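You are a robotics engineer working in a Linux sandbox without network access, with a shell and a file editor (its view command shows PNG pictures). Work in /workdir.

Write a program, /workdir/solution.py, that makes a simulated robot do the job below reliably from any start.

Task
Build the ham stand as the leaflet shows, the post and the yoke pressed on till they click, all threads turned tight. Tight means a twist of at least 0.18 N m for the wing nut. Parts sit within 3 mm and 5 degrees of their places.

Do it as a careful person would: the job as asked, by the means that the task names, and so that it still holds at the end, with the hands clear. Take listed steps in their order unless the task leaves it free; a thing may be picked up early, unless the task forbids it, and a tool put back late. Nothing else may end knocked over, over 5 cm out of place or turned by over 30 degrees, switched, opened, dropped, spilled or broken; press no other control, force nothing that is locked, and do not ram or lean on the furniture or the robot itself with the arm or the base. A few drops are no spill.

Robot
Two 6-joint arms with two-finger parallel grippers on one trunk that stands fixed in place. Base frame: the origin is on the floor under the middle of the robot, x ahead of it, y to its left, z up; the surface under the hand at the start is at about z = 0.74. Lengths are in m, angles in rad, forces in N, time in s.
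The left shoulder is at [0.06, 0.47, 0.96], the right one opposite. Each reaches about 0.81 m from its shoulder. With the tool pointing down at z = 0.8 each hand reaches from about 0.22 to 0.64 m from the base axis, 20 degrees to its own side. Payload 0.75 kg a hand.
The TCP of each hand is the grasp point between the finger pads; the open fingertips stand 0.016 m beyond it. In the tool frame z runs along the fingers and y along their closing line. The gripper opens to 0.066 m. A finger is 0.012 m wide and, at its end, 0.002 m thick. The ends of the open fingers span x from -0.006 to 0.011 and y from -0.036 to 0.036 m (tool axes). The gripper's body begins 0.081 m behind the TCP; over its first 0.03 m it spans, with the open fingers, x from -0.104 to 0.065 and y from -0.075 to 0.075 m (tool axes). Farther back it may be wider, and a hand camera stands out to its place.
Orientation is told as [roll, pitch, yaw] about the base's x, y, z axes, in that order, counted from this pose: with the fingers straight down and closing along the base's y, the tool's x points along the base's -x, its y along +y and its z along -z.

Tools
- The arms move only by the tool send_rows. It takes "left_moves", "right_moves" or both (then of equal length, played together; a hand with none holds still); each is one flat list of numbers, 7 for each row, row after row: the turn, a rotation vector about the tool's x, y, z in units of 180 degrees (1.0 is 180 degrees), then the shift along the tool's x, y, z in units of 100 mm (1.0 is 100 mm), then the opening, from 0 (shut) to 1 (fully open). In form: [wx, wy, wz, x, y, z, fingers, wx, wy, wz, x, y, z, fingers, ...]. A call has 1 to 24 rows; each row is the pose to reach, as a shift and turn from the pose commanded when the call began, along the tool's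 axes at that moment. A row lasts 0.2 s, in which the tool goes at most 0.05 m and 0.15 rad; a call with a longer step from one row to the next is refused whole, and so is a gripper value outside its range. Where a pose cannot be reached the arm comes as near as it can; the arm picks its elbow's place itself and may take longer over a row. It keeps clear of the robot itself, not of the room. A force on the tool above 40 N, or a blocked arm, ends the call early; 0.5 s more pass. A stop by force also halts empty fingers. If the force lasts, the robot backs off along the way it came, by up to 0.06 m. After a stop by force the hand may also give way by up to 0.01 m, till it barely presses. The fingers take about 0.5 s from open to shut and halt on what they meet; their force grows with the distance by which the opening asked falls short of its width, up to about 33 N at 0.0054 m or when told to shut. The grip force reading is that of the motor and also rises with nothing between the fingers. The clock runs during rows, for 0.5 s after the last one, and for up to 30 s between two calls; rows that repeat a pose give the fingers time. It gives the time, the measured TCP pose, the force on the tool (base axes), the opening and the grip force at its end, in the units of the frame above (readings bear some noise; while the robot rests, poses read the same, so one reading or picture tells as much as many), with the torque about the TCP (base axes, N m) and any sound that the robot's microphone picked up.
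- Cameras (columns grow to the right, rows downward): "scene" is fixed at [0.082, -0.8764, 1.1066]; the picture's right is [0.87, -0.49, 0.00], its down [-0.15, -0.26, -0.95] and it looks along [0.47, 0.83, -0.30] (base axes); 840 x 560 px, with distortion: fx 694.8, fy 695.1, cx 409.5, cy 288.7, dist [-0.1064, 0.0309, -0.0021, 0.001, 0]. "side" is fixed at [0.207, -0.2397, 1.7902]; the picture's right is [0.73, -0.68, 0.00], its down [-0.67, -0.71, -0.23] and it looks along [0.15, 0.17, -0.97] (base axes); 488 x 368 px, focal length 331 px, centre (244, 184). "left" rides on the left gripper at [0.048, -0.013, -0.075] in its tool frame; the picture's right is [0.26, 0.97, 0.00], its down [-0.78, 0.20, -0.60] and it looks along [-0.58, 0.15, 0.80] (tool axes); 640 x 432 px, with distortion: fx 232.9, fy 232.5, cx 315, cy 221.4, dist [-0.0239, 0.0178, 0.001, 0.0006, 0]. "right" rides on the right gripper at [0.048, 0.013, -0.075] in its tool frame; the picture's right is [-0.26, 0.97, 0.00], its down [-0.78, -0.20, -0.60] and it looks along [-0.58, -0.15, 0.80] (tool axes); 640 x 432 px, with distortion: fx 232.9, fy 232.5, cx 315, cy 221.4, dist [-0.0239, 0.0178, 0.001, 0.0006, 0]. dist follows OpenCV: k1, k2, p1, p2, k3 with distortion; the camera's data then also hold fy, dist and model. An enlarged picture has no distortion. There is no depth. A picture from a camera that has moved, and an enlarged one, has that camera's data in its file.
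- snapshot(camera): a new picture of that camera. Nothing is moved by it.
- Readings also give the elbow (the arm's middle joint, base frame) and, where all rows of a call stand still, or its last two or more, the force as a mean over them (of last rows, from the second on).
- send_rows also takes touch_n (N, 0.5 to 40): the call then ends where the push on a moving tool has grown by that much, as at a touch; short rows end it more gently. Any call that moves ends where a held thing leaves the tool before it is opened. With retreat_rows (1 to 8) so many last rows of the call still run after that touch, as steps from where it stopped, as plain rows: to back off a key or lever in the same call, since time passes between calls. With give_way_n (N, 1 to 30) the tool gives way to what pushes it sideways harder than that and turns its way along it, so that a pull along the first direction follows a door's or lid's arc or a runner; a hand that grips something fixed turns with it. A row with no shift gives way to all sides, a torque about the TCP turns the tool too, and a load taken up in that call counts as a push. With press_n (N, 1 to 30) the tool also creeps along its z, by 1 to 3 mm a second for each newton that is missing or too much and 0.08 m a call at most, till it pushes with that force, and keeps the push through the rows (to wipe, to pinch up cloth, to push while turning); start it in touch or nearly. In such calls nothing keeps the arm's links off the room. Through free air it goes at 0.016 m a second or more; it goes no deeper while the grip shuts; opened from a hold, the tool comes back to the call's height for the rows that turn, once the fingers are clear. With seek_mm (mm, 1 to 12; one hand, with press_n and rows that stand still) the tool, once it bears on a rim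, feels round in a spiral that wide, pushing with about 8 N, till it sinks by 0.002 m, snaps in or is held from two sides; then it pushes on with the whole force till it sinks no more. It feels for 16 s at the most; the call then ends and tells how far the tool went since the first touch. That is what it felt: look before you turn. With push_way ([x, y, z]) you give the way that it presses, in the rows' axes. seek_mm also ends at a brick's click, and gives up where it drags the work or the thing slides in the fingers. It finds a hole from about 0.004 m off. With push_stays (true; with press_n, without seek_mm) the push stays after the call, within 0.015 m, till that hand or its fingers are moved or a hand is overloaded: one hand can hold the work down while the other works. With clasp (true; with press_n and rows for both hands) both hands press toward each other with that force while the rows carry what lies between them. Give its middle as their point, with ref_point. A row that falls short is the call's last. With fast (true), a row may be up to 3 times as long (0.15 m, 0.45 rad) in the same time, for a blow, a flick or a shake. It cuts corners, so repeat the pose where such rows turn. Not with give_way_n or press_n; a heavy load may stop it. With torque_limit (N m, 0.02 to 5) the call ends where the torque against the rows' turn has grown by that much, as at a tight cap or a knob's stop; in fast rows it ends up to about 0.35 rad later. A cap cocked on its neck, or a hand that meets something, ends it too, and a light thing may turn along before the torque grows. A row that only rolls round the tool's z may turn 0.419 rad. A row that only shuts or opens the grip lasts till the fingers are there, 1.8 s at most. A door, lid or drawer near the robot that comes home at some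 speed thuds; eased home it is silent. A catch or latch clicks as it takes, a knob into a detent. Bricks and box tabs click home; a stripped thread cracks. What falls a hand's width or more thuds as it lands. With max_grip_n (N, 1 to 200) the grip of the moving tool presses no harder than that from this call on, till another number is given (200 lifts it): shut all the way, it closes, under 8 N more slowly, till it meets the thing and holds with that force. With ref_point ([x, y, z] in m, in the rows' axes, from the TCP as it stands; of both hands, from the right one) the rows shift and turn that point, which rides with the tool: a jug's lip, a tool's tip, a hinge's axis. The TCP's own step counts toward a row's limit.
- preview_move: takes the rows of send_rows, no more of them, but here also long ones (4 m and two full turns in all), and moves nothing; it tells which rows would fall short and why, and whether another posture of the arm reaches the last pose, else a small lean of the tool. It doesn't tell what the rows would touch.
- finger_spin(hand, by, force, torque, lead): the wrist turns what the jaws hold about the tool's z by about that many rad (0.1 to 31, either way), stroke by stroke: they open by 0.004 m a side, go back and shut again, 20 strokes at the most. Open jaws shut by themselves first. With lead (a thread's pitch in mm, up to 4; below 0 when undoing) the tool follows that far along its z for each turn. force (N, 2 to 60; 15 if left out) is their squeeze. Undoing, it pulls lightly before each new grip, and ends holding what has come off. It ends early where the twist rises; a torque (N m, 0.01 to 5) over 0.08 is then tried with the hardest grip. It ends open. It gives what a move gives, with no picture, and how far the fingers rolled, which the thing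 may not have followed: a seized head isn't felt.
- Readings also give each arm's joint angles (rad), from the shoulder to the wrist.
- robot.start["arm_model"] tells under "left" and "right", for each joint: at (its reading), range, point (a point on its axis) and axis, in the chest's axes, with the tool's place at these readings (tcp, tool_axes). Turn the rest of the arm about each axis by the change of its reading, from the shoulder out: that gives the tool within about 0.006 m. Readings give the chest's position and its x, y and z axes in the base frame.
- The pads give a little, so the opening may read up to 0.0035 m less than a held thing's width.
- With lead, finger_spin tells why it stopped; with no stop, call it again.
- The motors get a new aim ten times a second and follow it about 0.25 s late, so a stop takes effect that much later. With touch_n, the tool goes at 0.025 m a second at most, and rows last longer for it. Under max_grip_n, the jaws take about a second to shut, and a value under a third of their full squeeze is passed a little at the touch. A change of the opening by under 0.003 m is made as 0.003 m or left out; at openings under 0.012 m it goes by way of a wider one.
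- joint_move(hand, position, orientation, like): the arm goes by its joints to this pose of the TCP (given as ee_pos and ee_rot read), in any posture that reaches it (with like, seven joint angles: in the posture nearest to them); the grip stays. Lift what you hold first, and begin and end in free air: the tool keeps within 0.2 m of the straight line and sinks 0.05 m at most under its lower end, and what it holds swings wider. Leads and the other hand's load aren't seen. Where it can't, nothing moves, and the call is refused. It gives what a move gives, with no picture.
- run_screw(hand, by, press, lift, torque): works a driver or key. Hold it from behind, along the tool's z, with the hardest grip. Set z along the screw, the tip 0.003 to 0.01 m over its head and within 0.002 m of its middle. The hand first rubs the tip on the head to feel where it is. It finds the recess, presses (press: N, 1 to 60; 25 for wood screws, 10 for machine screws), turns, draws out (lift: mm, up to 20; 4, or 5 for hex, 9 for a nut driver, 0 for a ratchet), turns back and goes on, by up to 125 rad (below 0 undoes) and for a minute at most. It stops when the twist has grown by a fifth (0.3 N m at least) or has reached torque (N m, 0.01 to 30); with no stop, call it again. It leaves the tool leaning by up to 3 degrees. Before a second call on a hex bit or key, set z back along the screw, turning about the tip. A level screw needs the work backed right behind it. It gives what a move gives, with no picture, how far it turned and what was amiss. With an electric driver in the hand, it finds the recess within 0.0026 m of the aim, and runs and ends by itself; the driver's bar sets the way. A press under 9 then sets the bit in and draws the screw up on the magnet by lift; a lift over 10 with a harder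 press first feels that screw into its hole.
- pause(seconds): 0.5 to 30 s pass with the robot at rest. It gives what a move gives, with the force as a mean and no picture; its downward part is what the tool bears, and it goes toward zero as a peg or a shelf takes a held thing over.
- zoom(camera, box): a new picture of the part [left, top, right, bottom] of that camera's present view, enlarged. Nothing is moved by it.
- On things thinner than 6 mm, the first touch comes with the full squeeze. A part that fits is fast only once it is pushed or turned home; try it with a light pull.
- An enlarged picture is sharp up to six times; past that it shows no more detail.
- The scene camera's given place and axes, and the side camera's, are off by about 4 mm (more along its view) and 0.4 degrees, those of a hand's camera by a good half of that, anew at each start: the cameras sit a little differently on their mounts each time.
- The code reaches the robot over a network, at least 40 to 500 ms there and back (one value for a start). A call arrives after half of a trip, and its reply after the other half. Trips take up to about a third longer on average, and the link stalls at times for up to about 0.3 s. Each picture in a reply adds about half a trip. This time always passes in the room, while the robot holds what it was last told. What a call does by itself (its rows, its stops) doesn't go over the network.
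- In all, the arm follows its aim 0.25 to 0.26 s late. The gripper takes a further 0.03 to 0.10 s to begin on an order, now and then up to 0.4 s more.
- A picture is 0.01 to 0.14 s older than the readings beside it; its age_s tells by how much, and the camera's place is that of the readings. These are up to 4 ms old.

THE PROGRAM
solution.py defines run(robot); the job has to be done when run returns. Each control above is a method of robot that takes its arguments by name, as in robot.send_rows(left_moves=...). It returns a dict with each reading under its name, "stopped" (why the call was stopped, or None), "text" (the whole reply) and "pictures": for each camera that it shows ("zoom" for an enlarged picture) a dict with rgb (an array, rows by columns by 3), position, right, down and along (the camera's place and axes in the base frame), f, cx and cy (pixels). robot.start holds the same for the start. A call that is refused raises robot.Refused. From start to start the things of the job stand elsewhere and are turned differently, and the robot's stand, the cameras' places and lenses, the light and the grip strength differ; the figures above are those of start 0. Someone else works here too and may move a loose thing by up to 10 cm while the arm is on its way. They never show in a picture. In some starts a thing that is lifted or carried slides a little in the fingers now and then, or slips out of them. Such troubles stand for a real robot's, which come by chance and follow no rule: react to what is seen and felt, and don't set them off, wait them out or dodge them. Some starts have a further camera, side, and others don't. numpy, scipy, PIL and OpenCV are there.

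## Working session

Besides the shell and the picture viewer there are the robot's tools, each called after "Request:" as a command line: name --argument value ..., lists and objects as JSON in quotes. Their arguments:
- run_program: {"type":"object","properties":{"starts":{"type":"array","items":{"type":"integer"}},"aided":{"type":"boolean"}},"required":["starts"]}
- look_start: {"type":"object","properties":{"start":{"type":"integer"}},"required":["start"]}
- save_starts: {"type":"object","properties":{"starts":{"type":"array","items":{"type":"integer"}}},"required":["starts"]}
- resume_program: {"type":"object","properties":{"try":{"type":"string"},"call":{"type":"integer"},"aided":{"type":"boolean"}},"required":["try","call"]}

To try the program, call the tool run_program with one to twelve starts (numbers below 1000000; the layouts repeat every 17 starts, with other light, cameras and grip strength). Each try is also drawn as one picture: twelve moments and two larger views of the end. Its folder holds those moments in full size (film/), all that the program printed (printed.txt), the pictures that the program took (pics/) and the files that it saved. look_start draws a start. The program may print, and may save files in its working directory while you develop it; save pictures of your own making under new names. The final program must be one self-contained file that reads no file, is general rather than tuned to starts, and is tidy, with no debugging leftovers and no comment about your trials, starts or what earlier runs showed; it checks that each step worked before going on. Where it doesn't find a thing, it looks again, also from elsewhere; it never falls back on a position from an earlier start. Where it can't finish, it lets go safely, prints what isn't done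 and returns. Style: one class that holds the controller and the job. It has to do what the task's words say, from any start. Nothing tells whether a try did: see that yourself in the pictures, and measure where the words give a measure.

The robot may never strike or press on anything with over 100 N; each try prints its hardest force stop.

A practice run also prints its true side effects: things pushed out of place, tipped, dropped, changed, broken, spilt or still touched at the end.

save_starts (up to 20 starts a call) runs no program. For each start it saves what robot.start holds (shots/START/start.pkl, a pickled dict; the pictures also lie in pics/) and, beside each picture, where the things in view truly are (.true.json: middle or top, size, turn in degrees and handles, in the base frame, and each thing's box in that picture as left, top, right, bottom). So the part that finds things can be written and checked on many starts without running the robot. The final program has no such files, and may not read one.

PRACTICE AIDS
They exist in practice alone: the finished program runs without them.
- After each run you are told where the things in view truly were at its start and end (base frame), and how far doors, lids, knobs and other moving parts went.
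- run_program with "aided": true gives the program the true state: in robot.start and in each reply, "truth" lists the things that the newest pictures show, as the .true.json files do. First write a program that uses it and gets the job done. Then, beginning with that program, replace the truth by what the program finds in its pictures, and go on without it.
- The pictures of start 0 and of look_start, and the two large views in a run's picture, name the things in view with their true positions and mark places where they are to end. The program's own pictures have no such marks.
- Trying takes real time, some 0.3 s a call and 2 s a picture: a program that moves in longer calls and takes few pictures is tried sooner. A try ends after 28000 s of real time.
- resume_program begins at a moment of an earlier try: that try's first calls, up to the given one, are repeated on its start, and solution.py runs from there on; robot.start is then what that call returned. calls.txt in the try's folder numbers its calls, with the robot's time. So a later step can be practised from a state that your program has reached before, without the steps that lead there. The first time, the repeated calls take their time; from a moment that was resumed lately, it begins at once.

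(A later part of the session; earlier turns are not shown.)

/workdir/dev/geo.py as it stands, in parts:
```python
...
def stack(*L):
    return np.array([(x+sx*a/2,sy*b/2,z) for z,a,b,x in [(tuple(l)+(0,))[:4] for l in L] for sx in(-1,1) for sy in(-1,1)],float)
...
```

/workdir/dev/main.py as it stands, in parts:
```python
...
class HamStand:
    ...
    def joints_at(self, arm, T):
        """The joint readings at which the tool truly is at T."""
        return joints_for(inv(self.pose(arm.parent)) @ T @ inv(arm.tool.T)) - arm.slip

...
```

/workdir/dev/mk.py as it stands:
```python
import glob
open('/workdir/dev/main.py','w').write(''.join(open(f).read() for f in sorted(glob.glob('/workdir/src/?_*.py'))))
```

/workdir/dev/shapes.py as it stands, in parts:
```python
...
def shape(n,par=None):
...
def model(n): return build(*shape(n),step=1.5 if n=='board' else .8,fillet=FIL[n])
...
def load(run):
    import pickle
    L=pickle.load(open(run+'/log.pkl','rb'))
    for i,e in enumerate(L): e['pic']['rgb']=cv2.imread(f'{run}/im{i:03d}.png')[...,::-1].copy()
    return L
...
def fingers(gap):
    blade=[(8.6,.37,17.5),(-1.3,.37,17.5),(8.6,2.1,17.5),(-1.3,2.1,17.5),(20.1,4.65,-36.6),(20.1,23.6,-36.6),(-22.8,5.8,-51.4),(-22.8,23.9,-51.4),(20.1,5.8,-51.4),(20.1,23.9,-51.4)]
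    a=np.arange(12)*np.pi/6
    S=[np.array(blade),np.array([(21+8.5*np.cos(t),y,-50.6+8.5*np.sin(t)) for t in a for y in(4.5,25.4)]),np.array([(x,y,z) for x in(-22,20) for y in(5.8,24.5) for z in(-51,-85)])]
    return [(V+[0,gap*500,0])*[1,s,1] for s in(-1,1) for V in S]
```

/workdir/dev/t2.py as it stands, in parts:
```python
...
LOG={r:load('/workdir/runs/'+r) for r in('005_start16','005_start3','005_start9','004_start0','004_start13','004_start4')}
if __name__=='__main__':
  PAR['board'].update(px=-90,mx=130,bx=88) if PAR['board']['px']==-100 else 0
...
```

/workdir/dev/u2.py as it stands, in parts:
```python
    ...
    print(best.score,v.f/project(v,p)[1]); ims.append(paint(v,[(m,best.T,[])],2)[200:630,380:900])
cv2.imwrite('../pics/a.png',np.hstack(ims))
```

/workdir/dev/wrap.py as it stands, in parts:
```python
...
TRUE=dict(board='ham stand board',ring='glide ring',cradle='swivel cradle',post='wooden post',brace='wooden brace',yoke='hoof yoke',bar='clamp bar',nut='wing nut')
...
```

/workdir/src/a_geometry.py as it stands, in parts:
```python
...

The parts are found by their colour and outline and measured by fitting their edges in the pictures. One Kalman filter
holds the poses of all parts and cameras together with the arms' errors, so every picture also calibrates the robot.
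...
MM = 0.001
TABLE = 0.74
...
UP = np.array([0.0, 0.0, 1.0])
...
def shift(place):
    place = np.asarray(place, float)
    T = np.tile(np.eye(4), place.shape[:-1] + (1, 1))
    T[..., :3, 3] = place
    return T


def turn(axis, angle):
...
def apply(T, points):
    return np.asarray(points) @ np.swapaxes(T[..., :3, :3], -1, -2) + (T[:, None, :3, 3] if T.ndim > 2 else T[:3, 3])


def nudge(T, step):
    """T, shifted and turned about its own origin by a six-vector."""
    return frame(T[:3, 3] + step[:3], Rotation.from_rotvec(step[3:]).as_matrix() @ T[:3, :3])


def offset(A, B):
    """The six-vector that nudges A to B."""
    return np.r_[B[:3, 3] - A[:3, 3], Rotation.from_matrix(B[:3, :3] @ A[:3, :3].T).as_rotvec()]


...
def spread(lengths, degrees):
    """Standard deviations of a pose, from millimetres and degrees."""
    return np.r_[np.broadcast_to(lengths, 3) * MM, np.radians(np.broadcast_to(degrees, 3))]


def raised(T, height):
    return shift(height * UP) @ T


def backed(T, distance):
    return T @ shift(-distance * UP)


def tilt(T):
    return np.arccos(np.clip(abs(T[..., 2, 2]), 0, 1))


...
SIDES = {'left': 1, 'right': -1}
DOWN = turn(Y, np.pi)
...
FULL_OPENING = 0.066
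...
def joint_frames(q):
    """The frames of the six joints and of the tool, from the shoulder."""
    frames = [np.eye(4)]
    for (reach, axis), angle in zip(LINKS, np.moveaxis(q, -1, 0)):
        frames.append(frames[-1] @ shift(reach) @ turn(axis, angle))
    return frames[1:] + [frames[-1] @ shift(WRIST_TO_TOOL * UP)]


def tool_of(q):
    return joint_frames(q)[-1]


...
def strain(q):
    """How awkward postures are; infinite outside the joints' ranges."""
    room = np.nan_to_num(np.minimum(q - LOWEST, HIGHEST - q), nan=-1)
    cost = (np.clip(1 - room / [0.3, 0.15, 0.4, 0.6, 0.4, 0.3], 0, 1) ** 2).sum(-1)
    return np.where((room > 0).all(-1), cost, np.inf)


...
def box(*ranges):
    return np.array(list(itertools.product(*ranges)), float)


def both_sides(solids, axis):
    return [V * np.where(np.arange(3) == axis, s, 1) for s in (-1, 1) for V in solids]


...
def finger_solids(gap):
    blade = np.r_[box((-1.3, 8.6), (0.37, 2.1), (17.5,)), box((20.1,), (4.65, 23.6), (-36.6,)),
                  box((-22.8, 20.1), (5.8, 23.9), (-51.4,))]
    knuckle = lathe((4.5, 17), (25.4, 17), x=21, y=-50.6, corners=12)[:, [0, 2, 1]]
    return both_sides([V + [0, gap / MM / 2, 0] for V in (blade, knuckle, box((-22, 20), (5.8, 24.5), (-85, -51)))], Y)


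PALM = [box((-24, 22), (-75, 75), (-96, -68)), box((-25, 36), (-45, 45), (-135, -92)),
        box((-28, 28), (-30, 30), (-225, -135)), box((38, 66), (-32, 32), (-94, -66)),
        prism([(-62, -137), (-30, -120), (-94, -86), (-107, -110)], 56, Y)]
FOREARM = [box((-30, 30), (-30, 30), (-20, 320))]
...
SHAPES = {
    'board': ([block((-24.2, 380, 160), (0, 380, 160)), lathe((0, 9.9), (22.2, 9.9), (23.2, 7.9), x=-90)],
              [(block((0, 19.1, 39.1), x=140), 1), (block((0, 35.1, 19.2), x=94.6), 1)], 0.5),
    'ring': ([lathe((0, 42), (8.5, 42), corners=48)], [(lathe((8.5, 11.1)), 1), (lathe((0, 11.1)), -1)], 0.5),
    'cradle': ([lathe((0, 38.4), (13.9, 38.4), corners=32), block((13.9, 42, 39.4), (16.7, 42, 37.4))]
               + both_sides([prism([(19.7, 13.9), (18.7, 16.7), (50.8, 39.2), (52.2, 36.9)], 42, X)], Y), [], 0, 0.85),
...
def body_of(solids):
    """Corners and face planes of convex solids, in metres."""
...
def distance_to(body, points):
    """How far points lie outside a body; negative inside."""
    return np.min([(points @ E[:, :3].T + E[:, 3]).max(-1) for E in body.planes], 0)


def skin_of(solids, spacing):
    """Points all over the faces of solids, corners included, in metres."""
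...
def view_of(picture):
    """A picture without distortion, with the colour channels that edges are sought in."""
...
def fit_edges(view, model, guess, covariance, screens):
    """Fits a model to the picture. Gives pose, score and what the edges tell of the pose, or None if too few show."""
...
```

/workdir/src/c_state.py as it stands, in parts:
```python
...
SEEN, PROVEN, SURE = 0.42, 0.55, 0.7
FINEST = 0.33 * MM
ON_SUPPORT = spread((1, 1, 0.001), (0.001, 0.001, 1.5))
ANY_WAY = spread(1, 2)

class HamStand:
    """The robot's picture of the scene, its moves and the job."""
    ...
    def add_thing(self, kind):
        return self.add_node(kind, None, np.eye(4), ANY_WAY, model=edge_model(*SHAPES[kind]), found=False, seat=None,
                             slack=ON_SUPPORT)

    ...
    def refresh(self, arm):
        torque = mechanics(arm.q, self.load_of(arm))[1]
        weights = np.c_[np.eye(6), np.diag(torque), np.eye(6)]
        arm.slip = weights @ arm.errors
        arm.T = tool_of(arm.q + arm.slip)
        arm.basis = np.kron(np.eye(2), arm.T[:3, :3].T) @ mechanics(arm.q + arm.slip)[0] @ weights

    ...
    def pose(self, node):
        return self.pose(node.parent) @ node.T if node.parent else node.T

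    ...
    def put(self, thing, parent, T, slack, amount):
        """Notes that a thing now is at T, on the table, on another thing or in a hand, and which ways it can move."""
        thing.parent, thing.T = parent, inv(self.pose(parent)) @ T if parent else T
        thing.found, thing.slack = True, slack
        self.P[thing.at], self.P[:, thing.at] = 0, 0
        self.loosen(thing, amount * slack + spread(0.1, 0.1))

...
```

```bash
cd /workdir/src; cat > b_parts.py <<'E'


# ---------------------------------------------------------------- the parts and how they can be held

BOARD_TOP = TABLE + 26.3 * MM
PIN, MORTISE = np.array([-90.0, 0, 0]), np.array([140.0, 0, 0])
UPRIGHT, X_UP, Y_UP, Y_DOWN = np.eye(4), turn(Y, -np.pi / 2), turn(X, np.pi / 2), turn(X, -np.pi / 2)
ALONG_Y, ALONG_X, ALL_ROUND = (turn(Z, np.radians(a)) for a in ([0, 180], [90, 270], np.arange(0, 360, 15)))
FINGERTIP = 17.5
PALM_BODY, FOREARM_BODY = body_of(PALM), body_of(FOREARM)
FINGER_SKIN, PALM_SKIN, FOREARM_SKIN = skin_of(finger_solids(0), 7), skin_of(PALM, 18), skin_of(FOREARM, 40)
HAND_SKIN = np.r_[FINGER_SKIN, PALM_SKIN]
HAND_SPREAD = np.r_[np.sign(FINGER_SKIN) * [0, 0.5, 0], 0 * PALM_SKIN]
HAND_MARGIN = 0.7 * MM + 0.06 * (FINGERTIP * MM - HAND_SKIN[:, 2]).clip(0, 0.15)


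def hand_points(gaps):
    return HAND_SKIN + HAND_SPREAD * np.asarray(gaps)[..., None, None]


def resting(kind, *turns):
    """Poses of a part on a level face at height nought, each with the degrees after which its outline repeats."""
    corners = np.concatenate(SHAPES[kind][0]) * MM
    return [(raised(R, -apply(R, corners)[:, 2].min()), period) for R, period in turns]


def grasps_at(point, closings, width, leans, best=None, cost=0.0, inset=5.0, aside=3.7, low=False):
    """Grasps of a point, leaning about the closing line; leans above nought put the camera on top.

    'best' is the lean for seating the part, if the grasp serves for that. The point lies 'inset' behind the
    fingertips; with 'low' it gives the height of their lowest corner instead.
    """
    grasps = []
    for R, lean in itertools.product(closings, leans):
        angle = np.radians(lean)
        centre = np.add(point, low * inset * (abs(np.cos(angle)) + abs(np.sin(angle))) * UP)
        T = shift(centre * MM) @ R @ DOWN @ turn(Y, angle) @ shift(np.array([-aside, 0, inset - FINGERTIP]) * MM)
        grasps.append(Bag(T=T, width=width * MM, opening=min(FULL_OPENING, (width + 22) * MM) if width else 0, cost=cost,
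                          seating=np.inf if best is None else ((lean - best) / 45) ** 2))
    return grasps


def usable(grasps, solids, margin=2 * MM):
    """Those grasps, as arrays, at which the hand gets to the part and touches it with the fingertips only."""
    body, kept = body_of(solids), []
    for g in grasps:
        tests = [(backed(g.T, back), g.opening, margin) for back in (0, 0.015, 0.035)] + [(g.T, g.width, -1.2 * MM)]
        for T, gap, least in tests:
            points = apply(T, hand_points(gap))
            points = points[norm(points - body.centre, axis=1) < body.radius + margin]
            if len(points) and distance_to(body, points).min() < least:
                break
        else:
            kept.append(g)
    return Bag(**{key: np.array([vars(g)[key] for g in kept]) for key in vars(kept[0])})


def part_of(kind, colour, area, mass, rests, grasps, symmetries=ALONG_Y, stands=()):
    """Colour, area seen from above, mass, ways to lie, to be stood for a moment and to be held."""
    return Bag(colour=colour, area=area, mass=mass, rests=resting(kind, *rests), stands=resting(kind, *stands),
               symmetries=symmetries, grasps=usable(sum(grasps, []), SHAPES[kind][0]), skin=skin_of(SHAPES[kind][0], 9))


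SLIGHT, ANY = range(-50, 41, 10), range(-140, 141, 10)
PARTS = {
    'board': Bag(colour='wood', area=60000, mass=0, rests=[(shift((BOARD_TOP - TABLE) * UP), 360)]),
    'ring': part_of('ring', 'plain', 1400, 0.02, [(UPRIGHT, 10)],
                    [grasps_at((0, 0, 1.8), ALONG_Y[:1], 42, SLIGHT, 0, low=True)], ALL_ROUND),
    'cradle': part_of('cradle', 'plain', 4400, 0.1, [(UPRIGHT, 180)],
                      [grasps_at((0, 0, 15.3), ALONG_X[:1], 42, SLIGHT, 0, inset=8)]),
    'post': part_of('post', 'dark', 8500, 0.17, [(X_UP, 360)],
                    [grasps_at((0, 0, z), ALONG_Y[:1], 50, ANY, None, cost, 7) for z, cost in ((70, 0.1), (45, 0.5))]
                    + [grasps_at((0, 0, z), ALONG_Y[:1], 50, range(55, 81, 5), 70, cost, 8)
                       for z, cost in ((60, 0.1), (75, 0), (90, 0.1), (110, 0.5))]),
    'brace': part_of('brace', 'dark', 4000, 0.06, [(Y_UP, 360), (Y_DOWN, 360)],
                     [grasps_at((0, 0, 7), ALONG_X, 56, ANY)]
                     + [grasps_at((x, 0, z), ALONG_Y, 18, range(-50, 61, 10), 35, cost, 8)
                        for x, z, cost in ((2, 30, 0.1), (8, 45, 0), (14, 60, 0.2))], UPRIGHT[None], [(UPRIGHT, 360)]),
    'yoke': part_of('yoke', 'wood', 4000, 0.1, [(X_UP, 360), (UPRIGHT, 180)],
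                    [grasps_at((0, y, 41), ALONG_Y[:1], 29.5, ANY, None, 0.3) for y in (-41.2, 41.2)]
                    + [grasps_at((0, y, 41), ALONG_Y[:1], 29.5, range(50, 76, 5), 62, 0.3) for y in (-41.2, 41.2)]
                    + [grasps_at((0, 0, 13), ALONG_X[:1], 32, SLIGHT, 0, 0, 7)]),
    'bar': part_of('bar', 'plain', 3000, 0.05, [(UPRIGHT, 180)],
                   [grasps_at((0, y, 2.5), ALONG_X[:1], 26, SLIGHT, 0, abs(y) / 40, low=True) for y in (-22, 0, 22)]),
    'nut': part_of('nut', 'plain', 500, 0.03, [(UPRIGHT, 180)],
                   [grasps_at((0, 0, 2.2), ALONG_Y[:1], 20, SLIGHT, None, 0.1, low=True),
                    grasps_at((0, 0, 2.2), ALONG_Y[:1], 20, [0], 0, aside=1, low=True)]),
}

# The board is slid by its pin, which one hand pinches, and by the outer mortise, which takes the other's shut fingers.
AROUND_MORTISE = [V + MORTISE for V in both_sides([box((9.5, 60), (-80, 80), (-26, 0))], X)
                  + both_sides([box((-10, 10), (19.5, 80), (-26, 0))], Y) + [box((-10, 10), (-20, 20), (-26, -19))]]
HANDLES = [usable(grasps_at(PIN + (0, 0, 6), ALL_ROUND, 9.9, SLIGHT, low=True), SHAPES['board'][0]),
           usable(sum((grasps_at(MORTISE + (0, y, -9), ALL_ROUND, 0, SLIGHT, inset=0) for y in (-8, -4, 0, 4, 8)), []),
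                  AROUND_MORTISE, 1.5 * MM)]


def seat_of(kind, carrier, place, depth, sideways=(0, 0, 0), clicks=False):
    return Bag(kind=kind, carrier=carrier, T=shift(np.multiply(place, MM)), depth=depth * MM,
               sideways=np.multiply(sideways, MM), clicks=clicks)


# The leaflet's steps: what goes where on which part, how far it slides on, and from which side it comes if not from above.
SEATS = [seat_of('ring', 'board', PIN, 23.2), seat_of('cradle', 'board', PIN + (0, 0, 8.5), 14.7),
         seat_of('post', 'board', MORTISE, 19.4, clicks=True), seat_of('brace', 'board', (97.6, 0, 0), 19.2, (-10, 0, 0)),
         seat_of('yoke', 'post', (0, 0, 140), 15, clicks=True), seat_of('bar', 'yoke', (0, 0, 50), 22.2),
         seat_of('nut', 'yoke', (0, -42, 64), 8.2), seat_of('nut', 'yoke', (0, 42, 64), 8.2)]


# ---------------------------------------------------------------- maps of the table

MAP_CORNER, MAP_SIZE, CELL = np.array([0.1, -0.72]), np.array([400, 720]), 2 * MM
LEVELS = TABLE + np.array([0, 12, 24, 40, 65, 100, 150, 220]) * MM
VOXELS = np.stack(np.meshgrid(*(MAP_CORNER[k] + CELL * np.arange(0.5, MAP_SIZE[k], 2) for k in (X, Y)), LEVELS,
                              indexing='ij'), -1).astype(np.float32)


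def cells_of(points):
    index = np.rint((points[..., :2] - MAP_CORNER) / CELL).astype(int).clip(0, MAP_SIZE - 1)
    return index[..., 0], index[..., 1]


def grown(heights, margin):
    return cv2.dilate(heights, cv2.getStructuringElement(cv2.MORPH_ELLIPSE, (2 * round(margin / CELL) + 1,) * 2))


def heights_of(*solids):
    """A map of the tops of convex solids on the table."""
    heights = np.full(MAP_SIZE, TABLE, np.float32)
    for V in sorted(solids, key=lambda V: V[:, 2].max()):
        cv2.fillConvexPoly(heights, cv2.convexHull(np.int32(np.c_[cells_of(V)[::-1]])), float(V[:, 2].max()))
    return heights


def solids_at(body, T):
    return [apply(T, V) for V in body.solids]


def between(A, B, count):
    """Frames on the straight way from A to B, without A."""
    return np.array([nudge(A, offset(A, B) * k / count) for k in range(1, count + 1)])
E
cat > e_plan.py <<'E'

    # ------------------------------------------------------------ planning

    def room(self, *but, solids=None):
        """Height maps of what the hands must keep off ('hard') and had better keep off ('soft').

        Other things are only known as what no picture showed to be table, so just their lower part is taken as certain.
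        """
        levels = np.cumprod(self.unknown, 2).sum(2).repeat(2, 0).repeat(2, 1)
        nearest = ndimage.minimum_filter1d((levels == 0).argmax(0) + 1000 * (levels > 0).all(0), 121)
        brink = np.arange(MAP_SIZE[0])[:, None] < nearest
        others = np.where(brink, TABLE, np.r_[TABLE, LEVELS[1:], 1.05][levels]).astype(np.float32)
        if solids is None:
            solids = [V for thing in self.things if thing.found and thing not in but and not self.holder(thing)
                      for V in solids_at(thing.model, self.pose(thing))]
        heights = heights_of(*solids)
        return Bag(hard=grown(np.maximum(heights, others.clip(max=TABLE + 0.04)), 3 * MM),
                   soft=grown(np.maximum(heights, others), 10 * MM), heights=heights, taken=np.uint8(levels > 0))

    def holder(self, thing):
        return next((arm for arm in self.arms if arm.held is thing), None)

    def crowding(self, arm, T, gaps, room, margin=0.0, carried=None):
        """For poses of the tool: nought if the arm is well clear, one if it is close to something, else infinite."""
        forearm = self.pose(arm.parent) @ joint_frames(np.nan_to_num(self.joints_at(arm, T) + arm.slip))[2]
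        points = [apply(T, hand_points(np.broadcast_to(gaps, len(T)))) - HAND_MARGIN[:, None] * UP,
                  apply(forearm, FOREARM_SKIN) - 0.015 * UP]
        at_trunk = points[0][..., 0].min(1) < 0.14
        points = np.concatenate(points + ([] if carried is None else [apply(T, carried)]), 1)
        cells, height = cells_of(points), points[..., 2] - margin
        return np.where((height < room.hard[cells]).any(1) | at_trunk, np.inf, (height < room.soft[cells]).any(1))

    def effort(self, arm, T, lift):
        """How awkward it is to reach tool poses, to back away from them and to lift from them."""
        ways = (T, backed(T, APPROACH), raised(T, lift))
        q = [self.joints_at(arm, way) for way in ways]
        twisted = np.max([abs(other - q[0]).max(-1) for other in q[1:]], 0) > 1
        return sum(strain(joints) for joints in q) / 2 + 0.5 * tilt(T) ** 2 + np.where(twisted, np.inf, 0)

    def closeness(self, arm, T, gaps, room):
        """The crowding at grasps and on the way to them."""
        cost = self.crowding(arm, T, gaps, room)
        for back in (0.02, APPROACH):
            free = np.flatnonzero(cost < np.inf)
            if len(free):
                cost[free] = np.maximum(cost[free], self.crowding(arm, backed(T[free], back), gaps[free], room))
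        return cost

    def stops_for(self, thing, room, rests, keep_off=0):
        """Poses in which a part can be put down on free table or on the board."""
        board, poses = self.pose(self.board), []
        holes = heights_of(apply(board, box((70, 155), (-25, 25), (0,)) * MM)) > TABLE + MM
        on_board = (room.heights > BOARD_TOP - 0.003) & (room.heights < BOARD_TOP + 0.003)
        free_board = grown(np.uint8(~on_board | holes), 8 * MM) == 0
        free_table = grown(np.uint8((room.heights > TABLE + MM) | room.taken), 12 * MM) == 0
        places = np.array(list(itertools.product(np.arange(0.28, 0.7, 0.02), np.arange(-0.5, 0.5, 0.02), [0])))
        off_table, off_board = np.broadcast_to(keep_off, (2, *MAP_SIZE))
        for rest, period in rests:
            for yaw in np.radians(np.arange(0, period, 15)):
                T = turn(Z, yaw + np.arctan2(board[1, 0], board[0, 0])) @ rest
                T[:2, 3] -= apply(T, thing.model.centre)[:2]
                cells = cells_of(apply(T, PARTS[thing.name].skin[::3]) + places[:, None])
                for free, level in ((free_table & (off_table == 0), TABLE), (free_board & (off_board == 0), board[2, 3])):
                    poses += list(shift(places[free[cells].all(1)] + level * UP) @ T)
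        return np.reshape(poses, (-1, 4, 4))[np.random.default_rng(0).permutation(len(poses))[:1200]]

    def seated_poses(self, seat, carrier):
        """The poses at a seat that differ in more than the part's symmetry: a nut may start at any angle."""
        return carrier @ seat.T @ (ALL_ROUND[:12] if seat.kind == 'nut' else UPRIGHT[None])

    def route(self, thing, goals, goal_costs, seat=None, but=()):
        """The first leg of the best way to bring a part to one of some poses, with up to two stops. None if there is none."""
        part, room = PARTS[thing.name], self.room(thing, *but)
        grasps, start = part.grasps, self.pose(thing)
        stops = self.stops_for(thing, room, part.rests + part.stands) if seat else goals[:0]
        poses = np.concatenate([start[None], goals, stops])
        at_goal = (np.arange(len(poses)) > 0) & (np.arange(len(poses)) <= len(goals))
        holds = part.symmetries[:, None] @ grasps.T
        n, s, g = self.holds_above_ground(thing, poses, holds, at_goal & bool(seat))
        extra = grasps.cost / 2 + np.where(at_goal[:, None] & bool(seat), grasps.seating, 0)
        lift = LIFT + (seat.depth * at_goal[n] if seat else 0 * n)
        cost = np.full((len(poses), len(holds), 2, len(grasps.T)), np.inf, np.float32)
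        for a, arm in enumerate(self.arms):
            cost[n, s, a, g] = self.effort(arm, poses[n] @ holds[s, g], lift[:, None]) + extra[n, g] + thing.doubts[a, g] / 2
        best, checked = cost.min(1), np.zeros(len(poses), bool)
        stay = 1.5 + norm(poses[:, :2, 3] - start[:2, 3], axis=1) + 4 * (abs(poses[:, 2, 3] - start[2, 3]) > 0.1)
        stay[at_goal] = goal_costs
        while True:
            ahead, layers = np.where(at_goal, stay, np.inf), []
            for _ in range(3):
                onward = (best + ahead[:, None, None]).min(0)
                layers.append((ahead, onward))
                ahead = np.where(at_goal, stay, (best + onward).min((1, 2)) + stay)
            if ahead[0] == np.inf:
                return None
            legs, here = [], 0
            for ahead, onward in layers[::-1]:
                if not at_goal[here]:
                    a, g = np.unravel_index((best[here] + onward).argmin(), onward.shape)
                    here = (best[:, a, g] + ahead).argmin()
                    legs.append((a, g, here))
            fresh = [n for n in (0, *(leg[2] for leg in legs)) if not checked[n]]
            if not fresh:
                break
            for n, (a, arm) in itertools.product(fresh, enumerate(self.arms)):
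                s, g = np.nonzero(cost[n, :, a] < np.inf)
                if len(s):
                    cost[n, s, a, g] += self.closeness(arm, poses[n] @ holds[s, g], grasps.opening[g], room)
            best[fresh], checked[fresh] = cost[fresh].min(1), True
        a, g, there = legs[0]
        first, second = (holds[cost[n, :, a, g].argmin(), g] for n in (0, there))
        return Bag(arm=self.arms[a], index=(a, g), hold=first, width=grasps.width[g], opening=grasps.opening[g],
                   goal=poses[there] @ second @ inv(first), last=at_goal[there], legs=len(legs))

    @staticmethod
    def holds_above_ground(thing, poses, holds, seated):
        """The indices of pose, symmetry and grasp at which the hand points down and clears what the part rests on."""
        rows, kinds = np.unique(poses[:, 2, :3].round(3) + 0.0, axis=0, return_inverse=True)
        points = hand_points(PARTS[thing.name].grasps.opening)
        down, clear = [], []
        for up in rows:
            ups = up @ holds[..., :3, :3]
            lowest = ((ups[:, :, None] * points).sum(-1) - HAND_MARGIN).min(-1) + holds[..., :3, 3] @ up
            down.append(ups[..., 2] < -0.15)
            clear.append(lowest > (thing.model.corners @ up).min())
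        return np.nonzero(np.array(down)[kinds] & (np.array(clear)[kinds] | seated[:, None, None]))

    def way_to(self, arm, T, gap):
        """Joint readings that lead from where the arm is to a pose, as low as is safe."""
        room, here = self.room(), self.pose(arm.tool)
        carried = apply(arm.held.T, PARTS[arm.held.name].skin) if arm.held else None
        ends, ways = [], []
        for end in (here, T):
            inward = (self.pose(arm.parent) - end)[:3, 3] * [1, 1, 0]
            steps = [h * UP + pull * inward for h in (0, 0.03, 0.07, 0.12, 0.18, 0.26) for pull in (0, 0.15, 0.35)
                     if h or not pull]
            lines = self.joints_at(arm, shift(np.array(steps)[:, None] * np.linspace(0, 1, 5)[:, None]) @ end)
            ends.append([line for line in lines if strain(line[-1]) < np.inf and abs(np.diff(line, axis=0)).max() < 0.5
                         and (np.ptp(line, axis=0).max() == 0 or self.passage(arm, line[2:], gap, room, 0, carried) < np.inf)])
        for up, down in itertools.product(*ends):
            path = np.r_[up[1:], down[::-1]]
            ways.append((norm(np.diff(tool_of(np.r_[up[:1], path])[:, :3, 3], axis=0), axis=1).sum(), path, up, down))
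        best, best_cost = None, np.inf
        for length, path, up, down in sorted(ways, key=lambda way: way[0]):
            if length < best_cost:
                across = np.linspace(up[-1], down[-1], int(abs(up[-1] - down[-1]).max() / 0.05) + 3)
                margin = 0.02 * np.sin(np.linspace(0, np.pi, len(across)))[:, None] ** 0.5 * min(1, len(across) / 8)
                cost = length + 0.4 * self.passage(arm, across, gap, room, margin, carried)
                if cost < best_cost:
                    best, best_cost = path, cost
        if best is None:
            raise RuntimeError(f'the {arm.name} arm finds no free way')
        return best[np.r_[abs(np.diff(best, axis=0)).max(1) > 1e-6, True]]

    def passage(self, arm, path, gap, room, margin, carried):
        T = self.pose(arm.parent) @ tool_of(path + arm.slip) @ arm.tool.T
        return self.crowding(arm, T, gap, room, margin, carried).max()

    def seat_effort(self, boards):
        """How awkward all the steps would be with the board at some poses."""
        board, total = self.pose(self.board), 0
        places, solids = {'board': board}, solids_at(self.board.model, board)
        moves = (boards @ inv(board))[:, None]
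        for seat in SEATS:
            part, grasps = PARTS[seat.kind], PARTS[seat.kind].grasps
            poses = self.seated_poses(seat, places[seat.carrier])
            T = (poses[::3, None, None] @ part.symmetries[::1 + len(part.symmetries) // 20, None] @ grasps.T)
            g = np.broadcast_to(np.arange(len(grasps.T)), T.shape[:3])
            T, g = T[grasps.seating[g] < np.inf], g[grasps.seating[g] < np.inf]
            heights = heights_of(*solids)
            points = apply(T, hand_points(grasps.opening[g])) - HAND_MARGIN[:, None] * UP
            hard, soft = ((points[..., 2] < grown(heights, m)[cells_of(points)]).any(1) for m in (3 * MM, 10 * MM))
            cost = (grasps.cost[g] + grasps.seating[g] + soft)[~hard]
            efforts = [(self.effort(arm, moves @ T[~hard], LIFT + seat.depth) + cost).min(1) for arm in self.arms]
            total = total + np.min(efforts, 0)
            places[seat.kind] = poses[0]
            solids += solids_at(next(thing for thing in self.things if thing.name == seat.kind).model, poses[0])
        return total

    def handles_for(self, path, room=None):
        """Arms and holds for sliding the board along a path, with their effort."""
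        choices = []
        left_first = apply(path[0], PIN * MM)[1] > apply(path[0], MORTISE * MM)[1]
        for arm, handle in zip(self.arms if left_first else self.arms[::-1], HANDLES):
            T = path[[0, len(path) // 2, -1], None] @ handle.T
            cost = self.effort(arm, T, 0.01).max(0)
            free = np.flatnonzero(cost < np.inf)
            if room and len(free):
                cost[free] += self.closeness(arm, T[0, free], handle.opening[free], room)
            g = cost.argmin()
            choices.append(Bag(arm=arm, hold=handle.T[g], opening=handle.opening[g], width=handle.width[g], cost=cost[g]))
        return choices

    def work_place(self):
        """Where to slide the board so that all steps are within reach: its path, and the parts that lie in the way."""
        board, room, best = self.pose(self.board), self.room(), None
        goals = [board]
        for x, y, yaw in itertools.product(np.arange(0.32, 0.55, 0.02), np.arange(-0.28, 0.29, 0.02), range(-24, 25, 8)):
            T = turn(Z, np.radians(yaw)) @ board
            goals.append(shift(np.r_[[x, y] - apply(T, MORTISE * MM)[:2], 0]) @ T)
        goals = np.array(goals)
        distance = norm((goals - board)[:, :3, 3], axis=1)
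        goals, distance = goals[distance < 0.3], distance[distance < 0.3]
        costs = self.seat_effort(goals) + 6 * distance + 2 * norm((goals - board)[:, :2, 0], axis=1) ** 2
        loose = [thing for thing in self.things[1:] if thing.found and thing.parent is None]
        feet = [cells_of(apply(self.pose(thing), PARTS[thing.name].skin)) for thing in loose]
        own = heights_of(*solids_at(self.board.model, board)) > TABLE + MM
        taken = (room.taken > 0) & (grown(np.uint8(own), 8 * MM) == 0)
        for k in np.argsort(costs):
            if costs[k] == np.inf or (best and costs[k] > best.cost):
                break
            path = np.r_[board[None], between(board, goals[k], 8)]
            swept = np.uint8(heights_of(*(apply(T, self.board.model.solids[0]) for T in path)) > TABLE + MM)
            if (grown(swept, 6 * MM) & taken).sum() > 12:
                continue
            swept = grown(swept, 14 * MM)
            in_way = [thing for thing, cells in zip(loose, feet) if k and swept[cells].any()]
            cost = costs[k] + 1.2 * len(in_way)
            if not best or cost < best.cost:
                cost += sum(choice.cost for choice in self.handles_for(path)) / 2 if k else 0
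                if cost < (best.cost if best else np.inf):
                    best = Bag(cost=cost, path=path if k else None, swept=swept, in_way=in_way)
        return best
E
python3 - <<'E'
s=open('a_geometry.py').read()
s=s.replace("""def raised(T, height):
    return shift(height * UP) @ T
""","""def raised(T, height):
    return shift(height * UP) @ T
""")
open('a_geometry.py','w').write(s)
s=open('c_state.py').read()
s=s.replace("FINEST = 0.33 * MM","FINEST = 0.33 * MM\nAPPROACH, LIFT = 0.055, 0.03\nWANDER = np.array([1.5, 1.5, 2, 3, 3, 3]) * 1e-3")
s=s.replace("""                             slack=ON_SUPPORT)""","""                             slack=ON_SUPPORT, doubts=np.zeros((2, 1000)))""")
open('c_state.py','w').write(s)
E
cd ../dev; python3 mk.py; cat > u3.py <<'E'
import time; t=time.time()
from wrap import *
print('import',time.time()-t,{k:len(p.grasps.T) for k,p in PARTS.items() if k!='board'},[len(h.T) for h in HANDLES])
import json
def fake(n):
    """state from the truth of a start; obstacles carved from truth boxes"""
    st=pickle.load(open(f'/workdir/shots/{n}/start.pkl','rb')); s=HamStand(Bag(start=st)); T={}
    for f in glob.glob(f'/workdir/shots/{n}/pics/*.true.json'):
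        for t in json.load(open(f))['things']: T[t['name'],tuple(t['centre'])]=t
    sol=[]
    for (name,c),t in T.items():
        th=next((x for x in s.things if TRUE[x.name]==name and not x.found),None); R=turn(Z,np.radians(t['yaw']))
        if th is None: sol.append(apply(shift(c)@R,box(*[(-d/2,d/2) for d in t['size']]))); continue
        cands=[R@PARTS[th.name].rests[-1][0]] if t['tilt']<45 else [turn(Z,k*np.pi/2)@R@r for k in range(4) for r,_ in PARTS[th.name].rests if abs(r[2,2])<.5]
        v=view_of(st['pictures']['side']); best=None
        for P in cands:
            P=raised(P,TABLE); P[:2,3]+=np.array(c[:2])-apply(P,th.model.centre)[:2]
            f=fit_edges(v,th.model,P,np.diag(spread(4,(.3,.3,1))**2),[]) if len(cands)>1 else None; sc=f.score if f else 0
            if best is None or sc>best[0]: best=sc,P
        s.put(th,None,best[1],ON_SUPPORT,1)
    H=heights_of(*[V for V in sol if V[:,2].min()<.9])[::2,::2]; s.unknown=(H[...,None]>LEVELS+.001)|(VOXELS[...,0]<.26)
    for a in s.arms: a.q=s.joints_at(a,shift((.3,.42*SIDES[a.name],1.03))@DOWN); s.refresh(a)
    return s
def plot(s,extra=()):
    r=s.room(); im=cv2.applyColorMap(np.uint8(np.clip((r.hard-TABLE)*3000,0,255)),cv2.COLORMAP_BONE); im[r.taken>0,2]=120
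    for V,c in extra: cv2.polylines(im,[cv2.convexHull(np.int32(np.c_[cells_of(V)[::-1]]))],True,c,1)
    return im[350:30:-1,680:40:-1]
if __name__=='__main__':
  ims=[]
  for n in range(17):
    s=fake(n); t=time.time(); w=s.work_place()
    if not w: print(n,'none',[x.found for x in s.things]); continue
    B=w.path[-1]; print(n,'%.1fs cost %.1f'%(time.time()-t,w.cost),'post',apply(B,MORTISE*MM)[:2],'turn %.0f'%np.degrees(offset(w.path[0],B)[5]),'seat %.1f'%s.seat_effort(B[None])[0],[x.name for x in w.in_way],[round(float(c.cost),1) for c in s.handles_for(w.path,s.room(s.board,*w.in_way))])
    ims.append(cv2.resize(plot(s,[(apply(B,s.board.model.solids[0]),(0,255,0))]),None,fx=.6,fy=.6,interpolation=cv2.INTER_AREA))
  ims+=[0*ims[0]]*3; cv2.imwrite('../pics/a.png',np.vstack([np.hstack(ims[k:k+4]) for k in range(0,len(ims)-3,4)]))
E
python3 u3.py
```

```text
import 1.2495200634002686 {'ring': 10, 'cradle': 10, 'post': 73, 'brace': 130, 'yoke': 42, 'bar': 30, 'nut': 11} [240, 150]Traceback (most recent call last):
  File "/workdir/dev/u3.py", line 33, in <module>
    B=w.path[-1]; print(n,'%.1fs cost %.1f'%(time.time()-t,w.cost),'post',apply(B,MORTISE*MM)[:2],'turn %.0f'%np.degrees(offset(w.path[0],B)[5]),'seat %.1f'%s.seat_effort(B[None])[0],[x.name for x in w.in_way],[round(float(c.cost),1) for c in s.handles_for(w.path,s.room(s.board,*w.in_way))])
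                                                                                                                                                                                                                                                                        ~~~~~~^^^^^^^^^^^^^^^^^^^
  File "/workdir/dev/main.py", line 944, in room
    solids = [V for thing in self.things if thing.found and thing not in but and not self.holder(thing)
                                                            ^^^^^^^^^^^^^^^^
ValueError: The truth value of an array with more than one element is ambiguous. Use a.any() or a.all()
```

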